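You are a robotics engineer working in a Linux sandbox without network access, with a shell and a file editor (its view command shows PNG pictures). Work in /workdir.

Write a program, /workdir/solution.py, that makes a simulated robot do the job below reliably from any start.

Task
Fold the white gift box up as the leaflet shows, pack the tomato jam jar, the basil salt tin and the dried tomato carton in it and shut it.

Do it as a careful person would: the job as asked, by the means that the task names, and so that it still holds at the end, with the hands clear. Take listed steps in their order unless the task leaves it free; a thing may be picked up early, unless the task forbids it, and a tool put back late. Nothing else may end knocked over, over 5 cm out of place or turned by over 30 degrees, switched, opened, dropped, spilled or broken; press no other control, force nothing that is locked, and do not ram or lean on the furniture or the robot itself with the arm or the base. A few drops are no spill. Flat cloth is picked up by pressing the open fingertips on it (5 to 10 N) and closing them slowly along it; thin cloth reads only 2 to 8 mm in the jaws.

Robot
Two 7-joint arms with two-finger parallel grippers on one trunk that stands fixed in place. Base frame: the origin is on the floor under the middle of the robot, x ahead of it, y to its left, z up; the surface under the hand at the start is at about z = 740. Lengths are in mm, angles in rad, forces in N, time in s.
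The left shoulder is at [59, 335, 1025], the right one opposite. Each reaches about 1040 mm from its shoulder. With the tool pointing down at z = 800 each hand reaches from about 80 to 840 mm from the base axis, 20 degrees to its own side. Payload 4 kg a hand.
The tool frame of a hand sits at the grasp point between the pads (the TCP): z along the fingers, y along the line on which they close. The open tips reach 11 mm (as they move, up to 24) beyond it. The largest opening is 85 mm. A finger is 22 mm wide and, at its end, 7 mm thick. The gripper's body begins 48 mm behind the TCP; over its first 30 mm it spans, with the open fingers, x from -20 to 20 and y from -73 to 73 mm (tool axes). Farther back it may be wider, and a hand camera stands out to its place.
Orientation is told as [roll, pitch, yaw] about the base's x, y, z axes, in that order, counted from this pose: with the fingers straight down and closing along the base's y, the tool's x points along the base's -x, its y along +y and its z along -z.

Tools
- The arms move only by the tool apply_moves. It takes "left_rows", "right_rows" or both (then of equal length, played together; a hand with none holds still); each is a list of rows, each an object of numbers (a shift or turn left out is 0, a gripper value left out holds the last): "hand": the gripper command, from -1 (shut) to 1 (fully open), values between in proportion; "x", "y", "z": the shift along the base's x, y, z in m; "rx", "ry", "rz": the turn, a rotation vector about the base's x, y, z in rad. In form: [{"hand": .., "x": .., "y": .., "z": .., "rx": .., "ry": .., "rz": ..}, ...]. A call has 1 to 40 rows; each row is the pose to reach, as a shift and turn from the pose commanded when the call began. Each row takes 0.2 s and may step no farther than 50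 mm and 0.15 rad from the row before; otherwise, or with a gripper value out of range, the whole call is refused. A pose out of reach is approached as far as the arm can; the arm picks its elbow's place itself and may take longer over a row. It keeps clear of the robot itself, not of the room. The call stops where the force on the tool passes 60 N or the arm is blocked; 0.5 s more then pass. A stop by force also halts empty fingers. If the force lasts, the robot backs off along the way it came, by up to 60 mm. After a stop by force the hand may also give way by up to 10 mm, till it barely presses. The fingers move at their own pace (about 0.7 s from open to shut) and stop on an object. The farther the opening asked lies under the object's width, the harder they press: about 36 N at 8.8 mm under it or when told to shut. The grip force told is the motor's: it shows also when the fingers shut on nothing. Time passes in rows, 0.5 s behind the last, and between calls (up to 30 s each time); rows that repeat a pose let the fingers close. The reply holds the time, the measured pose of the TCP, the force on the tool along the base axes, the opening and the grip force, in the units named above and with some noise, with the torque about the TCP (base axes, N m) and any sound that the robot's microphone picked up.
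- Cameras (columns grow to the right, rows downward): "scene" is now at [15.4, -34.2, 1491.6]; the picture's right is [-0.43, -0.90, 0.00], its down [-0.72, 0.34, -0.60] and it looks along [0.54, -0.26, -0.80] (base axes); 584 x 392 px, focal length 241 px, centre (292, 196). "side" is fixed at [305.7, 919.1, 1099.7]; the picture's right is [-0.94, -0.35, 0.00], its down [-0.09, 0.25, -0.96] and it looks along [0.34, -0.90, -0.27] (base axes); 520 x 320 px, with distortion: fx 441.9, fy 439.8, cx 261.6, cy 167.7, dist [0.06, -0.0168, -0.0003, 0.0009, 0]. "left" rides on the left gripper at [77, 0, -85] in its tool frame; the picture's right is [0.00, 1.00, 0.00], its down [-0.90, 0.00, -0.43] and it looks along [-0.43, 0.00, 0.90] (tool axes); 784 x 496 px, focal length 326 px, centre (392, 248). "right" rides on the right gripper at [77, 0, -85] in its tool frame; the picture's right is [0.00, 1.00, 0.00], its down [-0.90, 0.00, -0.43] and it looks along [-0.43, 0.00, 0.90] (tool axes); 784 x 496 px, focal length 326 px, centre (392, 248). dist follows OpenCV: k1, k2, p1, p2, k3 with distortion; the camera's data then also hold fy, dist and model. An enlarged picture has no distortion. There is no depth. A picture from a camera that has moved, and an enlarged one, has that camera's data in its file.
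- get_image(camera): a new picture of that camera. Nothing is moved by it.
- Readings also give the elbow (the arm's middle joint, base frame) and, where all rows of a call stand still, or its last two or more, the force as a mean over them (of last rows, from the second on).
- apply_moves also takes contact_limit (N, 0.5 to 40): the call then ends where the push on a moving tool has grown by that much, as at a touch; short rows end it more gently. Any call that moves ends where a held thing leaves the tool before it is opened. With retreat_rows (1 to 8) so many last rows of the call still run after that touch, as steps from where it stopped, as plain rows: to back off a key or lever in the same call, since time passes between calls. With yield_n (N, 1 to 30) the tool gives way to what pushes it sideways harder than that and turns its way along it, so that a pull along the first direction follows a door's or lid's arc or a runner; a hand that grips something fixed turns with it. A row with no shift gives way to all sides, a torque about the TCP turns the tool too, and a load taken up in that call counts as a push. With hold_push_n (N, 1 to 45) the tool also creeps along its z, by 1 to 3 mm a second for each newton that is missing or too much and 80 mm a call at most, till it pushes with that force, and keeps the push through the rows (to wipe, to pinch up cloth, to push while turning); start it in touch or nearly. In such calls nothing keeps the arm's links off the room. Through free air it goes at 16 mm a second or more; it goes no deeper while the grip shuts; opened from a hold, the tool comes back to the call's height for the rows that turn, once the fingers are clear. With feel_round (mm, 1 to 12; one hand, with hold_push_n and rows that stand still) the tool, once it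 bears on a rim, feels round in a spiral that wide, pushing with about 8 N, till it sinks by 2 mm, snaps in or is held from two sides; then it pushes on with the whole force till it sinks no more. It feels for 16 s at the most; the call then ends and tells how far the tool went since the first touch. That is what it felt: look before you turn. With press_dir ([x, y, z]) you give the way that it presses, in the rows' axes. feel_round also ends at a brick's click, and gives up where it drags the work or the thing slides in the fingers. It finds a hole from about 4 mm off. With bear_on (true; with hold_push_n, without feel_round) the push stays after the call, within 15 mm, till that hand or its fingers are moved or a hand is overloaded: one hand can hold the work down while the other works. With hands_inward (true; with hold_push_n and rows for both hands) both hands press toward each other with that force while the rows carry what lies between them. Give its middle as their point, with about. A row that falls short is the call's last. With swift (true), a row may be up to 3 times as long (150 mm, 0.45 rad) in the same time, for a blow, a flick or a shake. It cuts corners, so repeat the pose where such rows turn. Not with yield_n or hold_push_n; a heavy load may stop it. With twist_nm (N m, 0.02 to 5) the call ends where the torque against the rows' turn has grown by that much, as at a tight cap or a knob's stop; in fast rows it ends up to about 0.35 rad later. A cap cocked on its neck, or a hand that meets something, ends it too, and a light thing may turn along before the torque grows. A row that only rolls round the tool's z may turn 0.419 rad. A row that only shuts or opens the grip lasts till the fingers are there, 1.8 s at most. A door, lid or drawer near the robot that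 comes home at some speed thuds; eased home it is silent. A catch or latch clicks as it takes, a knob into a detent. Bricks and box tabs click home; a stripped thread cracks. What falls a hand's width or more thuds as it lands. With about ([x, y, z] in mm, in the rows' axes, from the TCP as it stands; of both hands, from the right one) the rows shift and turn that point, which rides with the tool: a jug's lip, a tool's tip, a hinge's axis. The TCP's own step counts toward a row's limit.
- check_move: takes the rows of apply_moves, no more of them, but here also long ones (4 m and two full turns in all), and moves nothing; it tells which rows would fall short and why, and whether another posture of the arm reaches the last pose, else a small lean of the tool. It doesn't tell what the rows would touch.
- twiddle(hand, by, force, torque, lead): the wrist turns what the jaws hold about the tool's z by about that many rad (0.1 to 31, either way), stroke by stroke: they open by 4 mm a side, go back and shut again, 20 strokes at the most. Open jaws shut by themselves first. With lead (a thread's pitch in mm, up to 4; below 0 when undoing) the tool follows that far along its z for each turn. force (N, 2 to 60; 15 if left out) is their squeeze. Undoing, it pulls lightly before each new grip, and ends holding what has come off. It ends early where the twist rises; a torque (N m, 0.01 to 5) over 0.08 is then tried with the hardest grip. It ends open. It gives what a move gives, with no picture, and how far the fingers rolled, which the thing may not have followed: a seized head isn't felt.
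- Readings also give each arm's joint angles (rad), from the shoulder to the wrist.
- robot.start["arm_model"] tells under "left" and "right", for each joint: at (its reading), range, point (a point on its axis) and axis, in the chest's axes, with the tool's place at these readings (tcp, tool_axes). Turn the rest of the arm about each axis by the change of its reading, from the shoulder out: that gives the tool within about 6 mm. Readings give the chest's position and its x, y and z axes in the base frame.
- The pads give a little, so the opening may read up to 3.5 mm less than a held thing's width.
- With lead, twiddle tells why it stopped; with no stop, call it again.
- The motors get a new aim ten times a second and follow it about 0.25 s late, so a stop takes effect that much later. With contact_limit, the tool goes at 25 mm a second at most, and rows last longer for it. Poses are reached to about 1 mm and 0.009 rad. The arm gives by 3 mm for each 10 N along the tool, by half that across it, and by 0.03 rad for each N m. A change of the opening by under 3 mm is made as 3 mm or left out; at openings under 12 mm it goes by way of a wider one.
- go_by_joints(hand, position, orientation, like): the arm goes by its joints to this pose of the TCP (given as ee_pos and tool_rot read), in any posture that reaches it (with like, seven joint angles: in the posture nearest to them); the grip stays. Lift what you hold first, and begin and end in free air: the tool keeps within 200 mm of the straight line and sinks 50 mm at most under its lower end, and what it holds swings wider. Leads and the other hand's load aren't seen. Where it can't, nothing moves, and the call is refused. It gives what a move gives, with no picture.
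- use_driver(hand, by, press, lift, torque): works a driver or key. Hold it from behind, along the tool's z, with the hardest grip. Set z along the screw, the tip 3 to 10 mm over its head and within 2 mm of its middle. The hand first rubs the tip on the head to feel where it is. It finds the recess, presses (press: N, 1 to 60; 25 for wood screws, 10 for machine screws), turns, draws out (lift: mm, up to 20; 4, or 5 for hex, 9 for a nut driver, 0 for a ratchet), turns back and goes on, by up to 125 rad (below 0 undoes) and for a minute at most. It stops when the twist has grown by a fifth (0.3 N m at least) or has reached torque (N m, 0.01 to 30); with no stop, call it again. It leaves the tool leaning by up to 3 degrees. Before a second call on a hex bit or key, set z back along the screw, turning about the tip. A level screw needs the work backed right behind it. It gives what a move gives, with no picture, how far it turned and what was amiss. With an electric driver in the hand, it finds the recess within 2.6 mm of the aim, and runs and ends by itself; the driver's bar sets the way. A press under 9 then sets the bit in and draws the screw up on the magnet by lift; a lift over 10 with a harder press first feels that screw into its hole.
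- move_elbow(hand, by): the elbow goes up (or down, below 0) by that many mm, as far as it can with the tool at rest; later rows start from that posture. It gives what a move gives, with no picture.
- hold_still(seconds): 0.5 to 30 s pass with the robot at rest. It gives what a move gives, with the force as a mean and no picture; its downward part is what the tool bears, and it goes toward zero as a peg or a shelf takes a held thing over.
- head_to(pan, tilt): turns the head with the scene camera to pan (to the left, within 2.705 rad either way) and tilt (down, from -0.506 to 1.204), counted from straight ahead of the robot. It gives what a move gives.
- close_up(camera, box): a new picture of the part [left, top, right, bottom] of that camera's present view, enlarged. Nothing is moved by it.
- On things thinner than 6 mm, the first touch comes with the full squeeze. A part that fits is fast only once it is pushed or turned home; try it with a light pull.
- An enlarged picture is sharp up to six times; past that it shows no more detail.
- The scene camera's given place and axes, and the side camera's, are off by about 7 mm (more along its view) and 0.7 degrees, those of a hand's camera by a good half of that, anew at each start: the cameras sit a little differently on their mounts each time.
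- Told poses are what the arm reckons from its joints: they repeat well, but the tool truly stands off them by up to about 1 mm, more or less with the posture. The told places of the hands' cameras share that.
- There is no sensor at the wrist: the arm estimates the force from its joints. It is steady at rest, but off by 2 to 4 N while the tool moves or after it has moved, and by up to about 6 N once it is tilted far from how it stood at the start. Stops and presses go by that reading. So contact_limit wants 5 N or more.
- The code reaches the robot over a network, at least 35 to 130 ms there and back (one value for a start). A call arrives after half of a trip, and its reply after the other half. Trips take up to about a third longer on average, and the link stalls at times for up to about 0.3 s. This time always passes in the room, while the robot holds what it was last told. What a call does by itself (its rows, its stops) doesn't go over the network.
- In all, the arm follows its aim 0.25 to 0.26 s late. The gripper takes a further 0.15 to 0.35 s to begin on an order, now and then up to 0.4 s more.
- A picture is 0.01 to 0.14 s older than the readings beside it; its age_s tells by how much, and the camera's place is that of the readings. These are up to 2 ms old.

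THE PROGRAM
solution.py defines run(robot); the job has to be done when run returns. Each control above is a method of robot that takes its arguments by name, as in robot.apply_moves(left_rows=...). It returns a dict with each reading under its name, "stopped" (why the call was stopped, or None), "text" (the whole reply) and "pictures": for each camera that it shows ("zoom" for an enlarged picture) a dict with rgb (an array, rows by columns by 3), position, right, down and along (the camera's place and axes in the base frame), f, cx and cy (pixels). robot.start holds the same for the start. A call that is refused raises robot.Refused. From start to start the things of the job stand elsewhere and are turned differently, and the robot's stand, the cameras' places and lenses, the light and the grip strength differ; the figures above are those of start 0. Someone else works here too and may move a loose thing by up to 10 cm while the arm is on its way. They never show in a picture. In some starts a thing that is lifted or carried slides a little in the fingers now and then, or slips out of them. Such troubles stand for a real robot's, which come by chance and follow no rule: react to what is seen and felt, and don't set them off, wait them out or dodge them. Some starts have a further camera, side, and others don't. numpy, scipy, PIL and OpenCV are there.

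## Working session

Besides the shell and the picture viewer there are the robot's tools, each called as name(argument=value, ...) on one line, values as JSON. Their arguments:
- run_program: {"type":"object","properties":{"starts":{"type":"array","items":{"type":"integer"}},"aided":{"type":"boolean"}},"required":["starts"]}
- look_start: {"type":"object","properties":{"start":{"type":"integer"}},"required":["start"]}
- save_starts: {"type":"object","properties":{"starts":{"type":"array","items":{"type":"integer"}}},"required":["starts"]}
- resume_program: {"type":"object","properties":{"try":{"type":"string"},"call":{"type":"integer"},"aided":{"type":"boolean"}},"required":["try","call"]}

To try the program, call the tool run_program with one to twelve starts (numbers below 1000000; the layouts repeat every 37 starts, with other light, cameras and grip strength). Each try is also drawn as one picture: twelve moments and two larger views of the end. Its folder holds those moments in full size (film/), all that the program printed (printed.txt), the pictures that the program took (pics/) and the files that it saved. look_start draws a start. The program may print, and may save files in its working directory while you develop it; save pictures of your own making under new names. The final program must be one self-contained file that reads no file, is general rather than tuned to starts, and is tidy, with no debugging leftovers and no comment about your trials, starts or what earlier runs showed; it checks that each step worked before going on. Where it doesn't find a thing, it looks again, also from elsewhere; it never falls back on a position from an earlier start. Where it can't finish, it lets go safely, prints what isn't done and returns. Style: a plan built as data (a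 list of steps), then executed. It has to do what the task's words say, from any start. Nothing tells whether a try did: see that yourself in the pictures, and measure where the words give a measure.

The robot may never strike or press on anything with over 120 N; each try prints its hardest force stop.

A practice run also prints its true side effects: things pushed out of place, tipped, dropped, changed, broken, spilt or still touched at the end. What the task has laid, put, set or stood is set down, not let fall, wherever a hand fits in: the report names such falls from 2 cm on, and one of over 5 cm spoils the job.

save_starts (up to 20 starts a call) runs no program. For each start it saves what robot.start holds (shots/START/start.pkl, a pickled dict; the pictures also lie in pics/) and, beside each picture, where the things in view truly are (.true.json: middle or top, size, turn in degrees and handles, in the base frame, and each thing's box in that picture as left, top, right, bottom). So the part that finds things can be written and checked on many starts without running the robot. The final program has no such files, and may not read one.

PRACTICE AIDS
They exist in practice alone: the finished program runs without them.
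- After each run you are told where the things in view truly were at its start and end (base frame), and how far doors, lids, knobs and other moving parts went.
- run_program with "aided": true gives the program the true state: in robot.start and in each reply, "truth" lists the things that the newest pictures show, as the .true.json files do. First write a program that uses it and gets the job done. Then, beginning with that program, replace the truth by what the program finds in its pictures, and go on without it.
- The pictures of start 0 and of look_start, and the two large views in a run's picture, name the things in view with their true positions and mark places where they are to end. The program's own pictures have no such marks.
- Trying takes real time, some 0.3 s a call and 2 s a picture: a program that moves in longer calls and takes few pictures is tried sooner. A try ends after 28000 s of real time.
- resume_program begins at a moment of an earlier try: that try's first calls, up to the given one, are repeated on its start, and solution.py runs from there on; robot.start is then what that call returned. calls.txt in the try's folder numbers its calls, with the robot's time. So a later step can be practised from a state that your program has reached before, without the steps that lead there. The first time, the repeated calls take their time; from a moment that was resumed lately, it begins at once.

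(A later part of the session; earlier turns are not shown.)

```bash
cd /workdir; ls dev; cat dev/mk.sh; cat dev/lib.py; cat dev/dbg.py
```

```text
dbg.py
e1.py
e10.py
e11.py
e2.py
e3.py
e4.py
e5.py
e6.py
e7.py
e8.py
e9.py
lib.py
mk.sh
ops.py
ops_ok47.py
roll_exp.py
roll_ok.py
#!/bin/bash
cd /workdir/dev; cat "$@" > ../solution.py; python3 -m py_compile ../solution.py
import math
import numpy as np
from scipy.spatial.transform import Rotation as Rot

TABLE = 740.0
TIP = 24.0
DOWN = np.diag([-1.0, 1.0, -1.0])
SIDES = ("left", "right")
SHUT, OPEN = -1.0, 1.0


class Stuck(Exception):
    """A step did not do what it should."""


def vec(*a):
    return np.array(a, float)


def turn(axis, deg):
    return Rot.from_euler(axis, deg, degrees=True).as_matrix()


def jaw(mm):
    return float(np.clip(mm / 42.5 - 1, -1, 1))


class Rig:
    def __init__(self, robot):
        self.robot = robot
        self.last = robot.start
        self.cmd, self.grip = {}, {}
        for h in SIDES:
            self.cmd[h] = self.pose(h)
            self.grip[h] = jaw(self.last[h + "_opening"])

    def pose(self, h):
        r = self.last
        return vec(*r[h + "_ee_pos"]), Rot.from_euler("xyz", r[h + "_tool_rot"]).as_matrix() @ DOWN

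    def force(self, h):
        return vec(*self.last[h + "_contact_force"])

    def call(self, name, **kw):
        self.last = getattr(self.robot, name)(**kw)
        return self.last

    def move(self, left=None, right=None, step=30.0, spin=0.12, wait=0, **kw):
        paths = {h: list(p) for h, p in zip(SIDES, (left, right)) if p}
        n = max(len(p) for p in paths.values())
        rows = {h: [] for h in paths}
        at = {h: (*self.cmd[h], self.grip[h]) for h in paths}
        for i in range(n):
            to = {}
            for h, p in paths.items():
                w = tuple(p[min(i, len(p) - 1)]) + (None, None)
                to[h] = tuple(a if b is None else b for a, b in zip(at[h], w))
            rv = {h: Rot.from_matrix(to[h][1] @ at[h][1].T).as_rotvec() for h in paths}
            k = max(1, *[math.ceil(max(np.linalg.norm(to[h][0] - at[h][0]) / step, np.linalg.norm(rv[h]) / spin) - 1e-6) for h in paths])
            for j in range(1, k + 1):
                for h in paths:
                    rows[h].append((at[h][0] + (to[h][0] - at[h][0]) * j / k, Rot.from_rotvec(rv[h] * j / k).as_matrix() @ at[h][1], to[h][2]))
            at = to
        for h in paths:
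            rows[h] += [rows[h][-1]] * wait
        total = len(rows[h])
        for a in range(0, total, 40):
            args = {}
            for h in paths:
                p0, r0 = self.cmd[h]
                out = []
                for p, r, g in rows[h][a:a + 40]:
                    d = (p - p0) / 1000
                    w = Rot.from_matrix(r @ r0.T).as_rotvec()
                    out.append(dict(zip(("hand", "x", "y", "z", "rx", "ry", "rz"), map(float, (g, *d, *w)))))
                args[h + "_rows"] = out
            self.call("apply_moves", **args, **kw)
            for h in paths:
                p, r, self.grip[h] = rows[h][min(a + 40, total) - 1]
                short = "out of reach" in self.last["text"]
                self.cmd[h] = self.pose(h) if short or self.last["stopped"] or "hold_push_n" in kw else (p, r)
            if self.last["stopped"] and "commanded pose is now the measured" in self.last["text"]:
                self.cmd = {h: self.pose(h) for h in SIDES}
            if short:
                raise Stuck([l for l in self.last["text"].splitlines() if "out of reach" in l][0])
            if self.last["stopped"]:
                break
        return self.last["stopped"]


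class Frame:
    def __init__(self, x, y, yaw):
        self.o, self.yaw = vec(x, y, TABLE), yaw
        self.R = turn("z", yaw)

    def at(self, u, v, w):
        return self.o + self.R @ vec(u, v, w)

    def local(self, p):
        return self.R.T @ (p - self.o)

    def tip(self, u, v, w, spin=0.0, lean_u=0.0, lean_v=0.0, grip=None, off=(0, 0, TIP)):
        """Tool pose with its tip at (u, v, w); spin 0 closes along u with the camera on the lid's side."""
        r = self.R @ turn("x", -lean_v) @ turn("y", lean_u) @ turn("z", spin - 90) @ DOWN
        return self.at(u, v, w) - r @ vec(*off), r, grip


HAND = {1: "left", -1: "right"}
SIGN = {"left": 1, "right": -1}
SAFE = 110.0


def heading(h, r):
    """Turn of the tool about the vertical, unwrapped into the span that the wrist allows."""
    z = r[:, 2]
    axis = np.cross(z, [0, 0, -1])
    n = np.linalg.norm(axis)
    upright = Rot.from_rotvec(axis / n * math.atan2(n, -z[2])).as_matrix() @ r if n > 1e-9 else r
    a = SIGN[h] * math.degrees(math.atan2(-upright[1, 0], -upright[0, 0]))
    return SIGN[h] * ((a + 45) % 360 - 45)


def route(g, h, goal, height=SAFE):
    """Waypoints up, across and down to the goal, turning the long way where the wrist needs it."""
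    p, r = g.cmd[h]
    top = max(TABLE + TIP + height, goal[0][2])
    a, b = vec(p[0], p[1], max(p[2], min(top, p[2] + 400))), vec(goal[0][0], goal[0][1], top)
    h0, h1 = heading(h, r), heading(h, goal[1])
    t0, t1 = (Rot.from_matrix(q @ DOWN @ turn("z", -k)).as_rotvec() for q, k in ((r, h0), (goal[1], h1)))
    path = [(a, r)]
    for k in np.linspace(0, 1, 5)[1:]:
        path.append((a + (b - a) * k, Rot.from_rotvec(t0 + (t1 - t0) * k).as_matrix() @ turn("z", h0 + (h1 - h0) * k) @ DOWN, goal[2]))
    return path + [goal]


def travel(g, height=SAFE, **goals):
    return g.move(**{h: route(g, h, q, height) for h, q in goals.items()}, step=40, spin=0.145, wait=1)

SEEN = {}
def truth(r):
    return {t["name"].replace("white gift box ", ""): t for t in r.get("truth") or []}
def true_frame(r):
    T = truth(r); b = vec(*T["white gift box"]["centre"]); ds = []
    for n, t in T.items():
        if "pivot" in t and n in ("lid", "lid flap", "inner wall", "wall top") and abs(t["now"]) < 1 and all(abs(T[k]["now"]) < 1 for k in ("back wall", "front wall") if k in T):
            for p in [t["centre"], t["pivot"]] + t.get("handles", []):
                d = (vec(*p) - b)[:2] * (1 if "lid" in n else -1); ds.append(d * np.linalg.norm(d))
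    yaw = T["white gift box"]["yaw"]
    if ds:
        v = np.sum(ds, 0); y2 = math.degrees(math.atan2(-v[0], v[1]))
        if abs((y2 - yaw + 180) % 360 - 180) < 1: yaw = y2
    return Frame(b[0], b[1], yaw)
ABBR = {"left side": "LS", "right side": "RS", "left front ear": "LFE", "right front ear": "RFE", "left back ear": "LBE", "right back ear": "RBE", "front wall": "FW", "wall top": "WT", "inner wall": "IW", "back wall": "BW", "lid": "LID", "lid flap": "FL", "left lid wing": "LW", "right lid wing": "RW"}
def show(g, tag, F=None, cam=None, hands=None):
    r = g.last
    extra = [l for l in r["text"].split("\n") if not any(l.startswith(k) for k in ("time_s", "left_", "right_", "chest", "head", "stops so far", "left joints", "right joints"))]
    s = f"[{tag}] t={r['time_s']}"
    for h in hands or SIDES:
        p, R = g.pose(h); t = p + R[:, 2] * TIP; f = g.force(h)
        if F: t = F.local(t); f = F.R.T @ f
        s += f" {h[0].upper()}tip={np.round(t,1).tolist()} e={np.linalg.norm(p-g.cmd[h][0]):.1f} f={np.round(f).astype(int).tolist()}"
    if cam:
        keep = g.last
        r = g.robot.get_image(camera=cam)
    T = truth(r)
    if "white gift box" in T:
        b = T["white gift box"]; s += f" box={b['centre']},{b['yaw']},{b['tilt']}"
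    s += " " + " ".join(f"{ABBR[n]}={T[n]['now']:.0f}" for n in ABBR if n in T and abs(T[n]["now"] - SEEN.get(n, 0)) >= 1)
    SEEN.update({n: T[n]["now"] for n in ABBR if n in T and abs(T[n]["now"] - SEEN.get(n, 0)) >= 1})
    print(s.replace(", ", ","), *[e[:260] for e in extra])
def begin(robot):
    g = Rig(robot)
    hs = [h for h in SIDES if np.linalg.norm(g.force(h)) > 6]
    if hs:
        g.move(**{h: [(g.cmd[h][0] + vec(0, 0, 32), None)] for h in hs}, step=8, wait=2)
        for h in hs: g.cmd[h] = g.pose(h)
    g.call("get_image", camera="scene")
    return g, true_frame(g.last)
```

```bash
cd /workdir; cat dev/ops.py; echo ------; cat dev/roll_ok.py; echo -----; cat rect.py; cat topm.py
```

```text
def go(g, h, path, **kw):
    return g.move(**{h: path}, **kw)


def posture(g):
    for h in SIDES:
        g.call("go_by_joints", hand=h, position=[450, SIGN[h] * 250, 980], orientation=[0, 0, math.pi], like=[-0.1, 0.4, -0.5, 1.6, 0.2, 1.2, -0.3])
        g.cmd[h] = g.pose(h)


def drag(g, F, goal):
    half = (goal.yaw - F.yaw) / 2
    def P(k, s, w):
        c = F.o + (goal.o - F.o) * k
        return Frame(c[0], c[1], 90 + half * (2 * k - 1)).tip(s * 105, 0, w, s * 225, lean_u=s * 10, grip=SHUT)
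    both = lambda ks, w: {HAND[s]: [P(k, s, w) for k in ks] for s in (1, -1)}
    travel(g, **{HAND[s]: P(0, s, 14) for s in (1, -1)})
    g.move(**both([0], -1), step=4, wait=1); show(g, "press", F)
    g.move(**both(np.linspace(0, 1, 9)[1:], -1), step=10, spin=0.06, wait=1); show(g, "dragged", goal)
    g.move(**both([1], 14), step=8)


def hold_pose(F, s, u, v, w, lean=25, lean_v=0):
    return F.tip(u, v, w, s * 270, lean_u=s * lean, lean_v=lean_v, grip=SHUT)


def lag(g, h):
    return g.pose(h)[0] - g.cmd[h][0]


def lift_edge(g, h, P, hinge, length, top, pre):
    """P(a, w): pose with the finger's leading edge a out from the middle and w high. Returns how far out the crease was felt."""
    out = P(1, 0)[0] - P(0, 0)[0]
    for attempt in range(4):
        edge = hinge + length
        go(g, h, [P(edge + 9, 10), P(edge + 9, -4)], step=6, wait=1)
        go(g, h, [P(edge - pre, -4)], step=5, wait=1)
        hinge += lag(g, h) @ out - pre + 1
        r = length - pre - 1
        print("felt", round(hinge, 1), np.round(g.force(h)))
        arc = [P(hinge + r, -4)] + [P(hinge + r * math.cos(t), 1 + r * math.sin(t)) for t in np.radians(np.arange(0, top + 1, 4))]
        go(g, h, arc, step=3)
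        if np.linalg.norm(lag(g, h)) > 4:
            return hinge
        print("slipped")
        go(g, h, [P(hinge + length + 12, 1 + r)], step=15)
    raise Stuck("edge")


def fold_side(g, F, s, low=2):
    h, o = HAND[s], HAND[-s]
    P = lambda a, w, lean=-5: F.tip(s * a, 0, w, s * 270, lean_u=s * lean, grip=SHUT, off=(-11, 0, TIP))
    travel(g, **{h: P(143, 12), o: hold_pose(F, -s, 0, 0, 12)})
    go(g, o, [hold_pose(F, -s, 0, 0, -14)], step=5, wait=1)
    lift_edge(g, h, P, 86.5, 48.1, 56, 17); show(g, "lifted", F)
    go(g, h, [P(95, 31), P(84, 34, 0), P(68, 30, 0), P(56, 18, 0), P(52, low, 0)], step=5, wait=2); show(g, "over", F)
    go(g, h, [P(56, 25, 0), P(80, 38, 0), P(110, 38, 0)], step=8, wait=1); show(g, "rest", F, hands=[h])


def fold_ear(g, F, s, e, over=175):
    h, o = HAND[s], HAND[-s]
    def P(phi, r=38.0, w=20.0, gap=0.0):
        t = math.radians(phi)
        d, n = vec(-math.sin(t), math.cos(t)), vec(math.cos(t), math.sin(t))
        c = vec(86.5, 78.3) + r * d + (1.5 + gap + 11 * abs(n[0]) + 10 * abs(n[1])) * n
        return F.tip(s * c[0], e * c[1], w, s * 270, grip=SHUT)
    travel(g, **{h: P(0, gap=42), o: hold_pose(F, -s, 0, -e * 20, 12, 20)})
    go(g, o, [hold_pose(F, -s, 0, -e * 20, -4, 20)], step=5, wait=1)
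    go(g, h, [P(a) for a in np.linspace(0, over, 18)], step=8, wait=2); show(g, "ear over", F)
    go(g, h, [P(a) for a in np.linspace(over, 60, 8)], step=12, wait=1); show(g, "ear rest", F, hands=[h])


def tip_depth(opening):
    return float(np.interp(opening, [0, 25, 50, 70, 85], [24, 24, 21, 16.5, 11]))


def shift_tray(g, F, goal, h="left"):
    s = SIGN[h]
    P = lambda K, w, o: K.tip(0, -78.1, w, s * 270, grip=jaw(o))
    travel(g, **{h: P(F, 70, 36)})
    go(g, h, [P(F, 24, 36), P(F, 24, 0)], step=12, wait=4); print("pinch", g.last[h + "_opening"])
    go(g, h, [P(F, 26, 0), P(goal, 26, 0), P(goal, 24, 0)], step=12, spin=0.05, wait=1)
    go(g, h, [P(goal, 24, 30)], wait=3)
    go(g, h, [P(goal, 80, 30)], step=20)


def crease(g, F, h, P, hinge, length, hold, deg):
    o = HAND[-SIGN[h]]
    travel(g, **{h: P(hinge + length + 9, 12), o: hold(12)})
    go(g, o, [hold(-12)], step=6, wait=1)
    hinge = lift_edge(g, h, P, hinge, length, 56, 15); show(g, "lifted", F)
    out = P(1, 0)[0] - P(0, 0)[0]
    A = lambda t: P(hinge + 30 * math.cos(math.radians(t)), 1.5 + 30 * math.sin(math.radians(t)), 0)
    go(g, h, [A(t) for t in np.linspace(75, deg - 3, 6)], step=5, wait=2); show(g, "over", F)
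    d = g.pose(h)[0] - P(hinge, 1.5, 0)[0]
    short = deg - 3 - math.degrees(math.atan2(d[2], d @ out))
    go(g, h, [A(deg - 3 + short)], wait=1); show(g, f"more{short:.0f}", F)
    go(g, h, [A(t) for t in np.linspace(deg, 90, 3)] + [P(hinge + 32, 32, 0)], step=8, wait=1); show(g, "rest", F, hands=[h])


def fold_wing(g, F, s, deg):
    P = lambda a, w, lean=-5: F.tip(s * a, 215, w, s * 270, lean_u=s * lean, grip=SHUT, off=(-11, 0, TIP))
    crease(g, F, HAND[s], P, 82, 39.5, lambda w: hold_pose(F, -s, s * 8, 215, w, 20), deg)


def fold_flap(g, F, deg):
    P = lambda a, w, lean=-5: F.tip(0, a, w, 0, lean_u=-12, lean_v=lean, grip=SHUT, off=(-11, 0, TIP))
    crease(g, F, "right", P, 282.6, 39, lambda w: F.tip(0, 185, w, 180, lean_u=12, lean_v=-20, grip=SHUT), deg)


def swing(F, pose, deg, v=81.5, w=1.5):
    c, R = F.at(0, v, w), F.R @ turn("x", deg) @ F.R.T
    return c + R @ (pose[0] - c), R @ pose[1], pose[2]


def on_lid(F, b, a, r, lean, back=0.0):
    b, f = math.radians(b), math.radians(b + a)
    c = vec(81.5, 1.5) + 48 * vec(math.cos(b), math.sin(b)) + r * vec(math.cos(f), math.sin(f)) + 1.5 * vec(math.sin(f), -math.cos(f))
    return F.tip(0, *c, 0, lean_u=-15, lean_v=lean, grip=SHUT, off=(-11, 0, TIP - back))


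def raise_back(g, F):
    h, o = "right", "left"
    H = lambda w: F.tip(-5, 5, w, 180, lean_u=18, lean_v=-18, grip=SHUT)
    W = lambda w, op: F.tip(-82 + 0.07 * w, 215, w, 0, lean_u=4, lean_v=20, grip=jaw(op))
    P = lambda *a: on_lid(F, *a)
    travel(g, **{h: W(60, 36), o: H(14)})
    go(g, o, [H(-6)], step=6, wait=1)
    go(g, h, [W(14, 36), W(14, 0)], step=12, wait=4); show(g, "pinch", F); print(g.last[h + "_opening"])
    go(g, h, [swing(F, W(14, 0), t) for t in (*np.linspace(0, 48, 9)[1:], 34, 20)], step=10, wait=1); show(g, "swing", F)
    go(g, h, [swing(F, W(14, 36), 20)], wait=3)
    go(g, h, [swing(F, W(75, 36), 20)], step=20)
    travel(g, height=120, **{h: P(6, 0, 180, 15, 14)})
    go(g, h, [P(8, 0, 160, 15, 14)] + [P(b, 4, 154, 15 + (b - 10) / 2, 14) for b in (14, 20, 30, 40, 50)]
       + [P(b, 7, r, 35) for b, r in ((55, 136), (65, 130), (75, 125), (85, 125), (90, 125))] + [P(90, 12, 125, 35)], step=12, wait=2); show(g, "back up", F)
    go(g, h, [P(70, 7, 130, 35), P(50, 7, 140, 35), P(36, 2, 154, 30, 14), P(30, 0, 160, 25, 14), P(30, 0, 200, 25, 14)], step=20, wait=1); show(g, "off", F)
    go(g, o, [H(70)], step=15)


def shut_lid(g, F, skip=False):
    h, o = "right", "left"
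    P = lambda *a: on_lid(F, *a)
    def Q(a, r, depth, lean):
        f = math.radians(90 + a)
        c = vec(81.5, 49.4) + r * vec(math.cos(f), math.sin(f)) + (1.5 - depth) * vec(math.sin(f), -math.cos(f))
        return F.tip(0, *c, 0, lean_u=-12, lean_v=lean, grip=SHUT, off=(-11 if lean <= 90 - a else 11, 0, TIP + 1.4))
    H = lambda v, w, lean: F.tip(0, v, w, 180, lean_u=12, lean_v=-lean, grip=SHUT, off=(-11, 0, TIP))
    if not skip:
        travel(g, height=220, **{h: P(28, 0, 195, 25, 14)})
        travel(g, **{o: H(-70, 68, 24)})
        go(g, o, [H(-70, 57, 24), H(-66, 45, 24)], step=6, wait=1); show(g, "held", F)
        go(g, h, [P(30, 0, 160, 25, 14)] + [P(b, 4, 154, 15 + (b - 10) / 2, 14) for b in (40, 50)]
           + [P(b, 7, r, 35) for b, r in ((55, 136), (65, 130), (75, 125), (85, 125), (90, 125))], step=12, wait=1); show(g, "push90", F)
    else:
        g.cmd[o] = H(-66, 45, 24)[:2]
    go(g, h, [Q(25, 115, 1, 35), Q(40, 90, 1, 30), Q(50, 60, 2, 25), Q(54, 40, 2, 20)], step=10, wait=1); show(g, "lid54", F)
    go(g, o, [H(-72, 63, 24), H(-115, 80, 8)], step=12, wait=1); show(g, "away", F)
    go(g, h, [Q(66, 40, 2, 15)], step=4, wait=1); show(g, "lid66", F)
    for v, w in ((-94, 79), (-87, 68), (-78, 60), (-69, 56)):
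        go(g, o, [H(v, w, 8)], step=5, wait=1); show(g, f"flap{v}", F)
    go(g, o, [H(-68, 42, 8)], step=5, wait=1); show(g, "horn", F)
    go(g, h, [Q(66, 40, 0, 15), Q(67, 110, 0, 20)], step=12, wait=1); show(g, "slid", F)
    for a in (76, 81):
        go(g, h, [Q(a, 92, 2, 16)], step=6, wait=1); show(g, f"lid{a}", F)
    go(g, o, [H(-70, 55, 8), H(-105, 62, 8)], step=6, wait=1); show(g, "out", F)
    go(g, h, [Q(90, 100, 4, 10)], step=4, wait=2); show(g, f"home", F, hands=[h])
    go(g, h, [Q(90, 100, -10, 10), Q(90, -100, -170, 10)], step=15, wait=3); show(g, "off", F, "scene", hands=[h])
    g.call("hold_still", seconds=30); show(g, "later", F, "scene", hands=[h])
------

def run(robot):
    g, F = begin(robot); s=1
    h, o = HAND[s], HAND[-s]
    L = lambda a, w, lean=4: F.tip(0, -a, w, s * 180, lean_v=lean, grip=SHUT, off=(-11, 0, TIP))
    A = lambda v, w, lean=28: F.tip(0, v, w, 0, lean_u=-s * 8, lean_v=lean, grip=SHUT, off=(-11, 0, TIP))
    travel(g, **{h: L(195,25), o: A(25,25)})
    go(g, o, [A(25,-2)], step=6, wait=1)
    hinge,length,pre=133,48.3,13
    go(g, h, [L(hinge + length + 9, -7)], step=5, wait=1); show(g,"down",F)
    go(g, h, [L(hinge + length - pre, -7)], step=4, wait=1); show(g,"pre",F,hands=[h])
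    go(g,h,[L(hinge + (length - pre-3) * math.cos(t), 1.0 + (length - pre-3) * math.sin(t)) for t in np.radians(np.arange(0, 61, 5))]+[L(135,33)],step=3); show(g,f"arc",F,hands=[h])
    go(g,h,[L(152,52),L(188,40,0),L(188,10,0)],step=10); show(g,f"off",F,hands=[h])
    go(g,h,[L(150,18,0),L(128,21,0)],step=5); show(g,"push",F,hands=[h])
    F = true_frame(g.last)
    go(g,h,[L(81.5+49*math.cos(math.radians(t)),1.5+49*math.sin(math.radians(t)),-max(0,t-50)*0.4) for t in np.arange(30,96,5)],step=5); show(g,"up",F,hands=[h])
    go(g,h,[L(73,45,-22)],step=4,wait=1); show(g,"ridge",F,hands=[h])
    go(g,o,[A(25,30),A(0,80),A(-44,74)],step=12,wait=1); show(g,"above",F)
    for t in (0,20,40,60,80):
        go(g,o,[A(-77+30*math.cos(math.radians(t)),52-30*math.sin(math.radians(t)))],step=4); show(g,f"{t}",F)
        if g.force(o)[2]>35: return
    for v in (-76,-81,-86):
        go(g,o,[A(v,20)],step=3,wait=1); show(g,f"{v}",F)
    go(g,h,[L(68,34,-22)],step=4,wait=2); show(g,"press",F)
    g.call("get_image",camera=o)
    go(g,o,[A(-40,25),A(-10,90)],step=12,wait=1); show(g,"A off",F)
    go(g,h,[L(85,110,-22)],step=10,wait=2); show(g,"B off",F)
    g.call("get_image",camera=o)
-----
import json,numpy as np,cv2,sys
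from PIL import Image
def load(p):
    c=json.load(open(p+'.json')); c['rgb']=np.array(Image.open(p+'.png').convert('RGB')); return c
def proj(c,P):
    d=P-np.array(c['position']); z=d@np.array(c['along'])
    return np.stack([c['cx']+c['f']*(d@np.array(c['right']))/z, c['cy']+c['f']*(d@np.array(c['down']))/z],-1)
def rectify(c,o,yaw,ur,vr,sc,z=743):
    u=np.array([np.cos(yaw),np.sin(yaw),0]); v=np.array([-np.sin(yaw),np.cos(yaw),0])
    U,V=np.meshgrid(np.arange(ur[0],ur[1],1/sc),np.arange(vr[0],vr[1],1/sc),indexing='ij')
    P=np.array([o[0],o[1],z])+U[...,None]*u+V[...,None]*v
    q=proj(c,P).astype(np.float32)-0.5
    return cv2.remap(c['rgb'],q[...,0],q[...,1],cv2.INTER_CUBIC)
if __name__=='__main__':
    c=load('runs/003_start7/pics/007_zoom')
    im=rectify(c,(620,88),np.radians(-2.3),(-160,160),(-210,350),3)
    g=im.astype(float); sat=(g.max(2)-g.min(2))/g.max(2)
    m=((sat<0.3)&(g.max(2)>80)).astype(np.uint8)
    cs,h=cv2.findContours(m,cv2.RETR_CCOMP,cv2.CHAIN_APPROX_NONE)
    for k in cs:
        if cv2.contourArea(k)>300:
            a=cv2.approxPolyDP(k,2.5,True)[:,0]/3+[-210,-160]
            print([(round(float(p[1]),1),round(float(p[0]),1)) for p in a])
    for x in range(-200,350,50): cv2.line(im,((x+210)*3,0),((x+210)*3,20),(255,0,0)); cv2.putText(im,str(x),((x+210)*3,35),0,.5,(255,255,0))
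    for x in range(-150,160,50): cv2.line(im,(0,(x+160)*3),(20,(x+160)*3),(255,0,0)); cv2.putText(im,str(x),(25,(x+160)*3),0,.5,(255,255,0))
    Image.fromarray(im).save('/tmp/a.png')
import pickle,numpy as np,cv2
from PIL import Image
from rect import proj
W=Image.new('RGB',(300*6,230*5))
for s in range(27):
    d=pickle.load(open(f'shots/{s}/start.pkl','rb')); c=d['pictures']['scene']
    X,Y=np.meshgrid(np.arange(1070,150,-4.),np.arange(700,-500,-4.),indexing='ij')
    q=proj(c,np.stack([X,Y,X*0+740],-1)).astype(np.float32)-.5
    im=cv2.remap(c['rgb'],q[...,0],q[...,1],cv2.INTER_LINEAR)
    im=np.clip(im*(110/im[im>0].mean()),0,255).astype(np.uint8)
    for x in (300,800): cv2.line(im,(0,(1070-x)//4),(300,(1070-x)//4),(0,255,0))
    for y in (0,400,-400): cv2.line(im,((700-y)//4,0),((700-y)//4,230),(0,255,255))
    cv2.putText(im,str(s),(5,20),0,.6,(255,255,0),2)
    W.paste(Image.fromarray(im),((s%6)*300,(s//6)*230))
W.save('/tmp/a.png')
```

```bash
cd /workdir; python3 topm.py; ls runs | tail -50 | tr '\n' ' '; ls runs/047_start4 runs/047_start4/pics; cat shots/4/pics/000_scene.true.json | head -c 3500
```

```text
003_start7 004_start19 005_start19 006_start19 007_start19 008_start19 009_start19 010_start4 011_start4 012_start4 013_start4 014_start4 015_start4 016_start4 017_start4 018_start4 019_start4 020_start4 021_start4 022_start4 023_start4 024_start4 025_start4 026_start4 027_start4 028_start4 029_start4 030_start4 031_start4 032_start4 033_start4 034_start4 035_start4 036_start4 037_start4 038_start4 039_start4 040_start4 041_start4 042_start4 043_start4 044_start4 045_start4 046_start4 047_start4 runs/047_start4:
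calls.txt
film
film.png
pics
printed.txt
solution.py

runs/047_start4/pics:
184_scene.json
184_scene.png
187_scene.json
187_scene.png
{"time_s": 0.0, "things": [{"name": "white gift box", "centre": [597.0, 168.0, 741.0], "size": [173.0, 163.0, 3.0], "yaw": 64.0, "tilt": 0, "foot_top_z": [740.0, 743.0], "box": [184, 178, 255, 231]}, {"name": "tomato jam jar", "centre": [598.0, -97.0, 759.0], "size": [43.0, 43.0, 39.0], "yaw": 9.0, "tilt": 0, "foot_top_z": [740.0, 779.0], "box": [295, 185, 308, 202]}, {"name": "white gift box inside", "top": [596.0, 168.0, 743.0], "size": [146.0, 126.0], "yaw": 64.0}, {"name": "basil salt tin", "centre": [475.0, -203.0, 753.0], "size": [51.0, 51.0, 26.0], "yaw": -123.0, "tilt": 0, "foot_top_z": [740.0, 766.0], "box": [332, 215, 350, 233]}, {"name": "dried tomato carton", "centre": [805.0, -182.0, 753.0], "size": [70.0, 42.0, 26.0], "yaw": 0.0, "tilt": 0, "foot_top_z": [740.0, 766.0], "box": [311, 141, 325, 159]}, {"name": "white gift box back wall", "centre": [502.0, 214.0, 741.0], "moves": "turns", "axis": [0.43, 0.9, 0.0], "pivot": [524.0, 203.0, 741.0], "now": -0.0, "shut_open": [90.0, 0.0], "box": [175, 214, 233, 245]}, {"name": "white gift box lid", "centre": [412.0, 257.0, 741.0], "moves": "turns", "axis": [0.43, 0.9, 0.0], "pivot": [481.0, 224.0, 741.0], "now": 0.0, "shut_open": [90.0, 0.0], "box": [143, 227, 224, 293]}, {"name": "white gift box right back ear", "centre": [551.0, 313.0, 741.0], "handles": [[530.0, 318.0, 741.0]], "moves": "turns", "axis": [0.43, 0.9, 0.0], "pivot": [575.0, 302.0, 741.0], "now": 0.0, "shut_open": [90.0, 0.0], "box": [164, 209, 183, 228]}, {"name": "white gift box right lid wing", "centre": [452.0, 349.0, 741.0], "handles": [[448.0, 366.0, 741.0]], "moves": "turns", "axis": [0.9, -0.43, 0.0], "pivot":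 [447.0, 331.0, 741.0], "now": 0.0, "shut_open": [90.0, 0.0], "box": [137, 228, 174, 270]}, {"name": "white gift box left lid wing", "centre": [365.0, 168.0, 741.0], "handles": [[349.0, 161.0, 741.0]], "moves": "turns", "axis": [-0.9, 0.43, 0.0], "pivot": [376.0, 183.0, 741.0], "now": 0.0, "shut_open": [90.0, 0.0], "box": [197, 246, 228, 291]}, {"name": "white gift box left back ear", "centre": [455.0, 114.0, 741.0], "handles": [[440.0, 132.0, 741.0]], "moves": "turns", "axis": [0.43, 0.9, 0.0], "pivot": [479.0, 101.0, 741.0], "now": 0.0, "shut_open": [90.0, 0.0], "box": [225, 231, 247, 250]}, {"name": "white gift box lid flap", "centre": [325.0, 299.0, 741.0], "handles": [[314.0, 304.0, 741.0]], "moves": "turns", "axis": [0.43, 0.9, 0.0], "pivot": [343.0, 290.0, 741.0], "now": 0.0, "shut_open": [90.0, 0.0], "box": [139, 273, 194, 305]}, {"name": "white gift box right side", "centre": [645.0, 267.0, 741.0], "moves": "turns", "axis": [0.9, -0.43, 0.0], "pivot": [635.0, 246.0, 741.0], "now": 0.0, "shut_open": [90.0, 0.0], "box": [172, 175, 209, 214]}, {"name": "white gift box left side", "centre": [549.0, 68.0, 741.0], "moves": "turns", "axis": [-0.9, 0.43, 0.0], "pivot": [560.0, 90.0, 741.0], "now": 0.0, "shut_open": [90.0, 0.0], "box": [233, 193, 268, 235]}, {"name": "white gift box front wall", "centre": [693.0, 122.0, 741.0], "moves": "turns", "axis": [-0.43, -0.9, 0.0], "pivot": [671.0, 132.0, 741.0], "now": -0.0, "shut_open": [90.0, 0.0], "box": [210, 168, 261, 192]}, {"name": "white gift box right front ear", "centre": [742.0, 221.0, 741.0], "handles": [[761.0, 207.0, 741.0]], "moves": "turns", "axis": [-0.43, -0.9, 0.0], "pivot": [716.0, 234.0, 741.0], "now": -0.0, "shut_open": [90.0, 0.0], "box": [198, 164, 217, 178]}]}
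```

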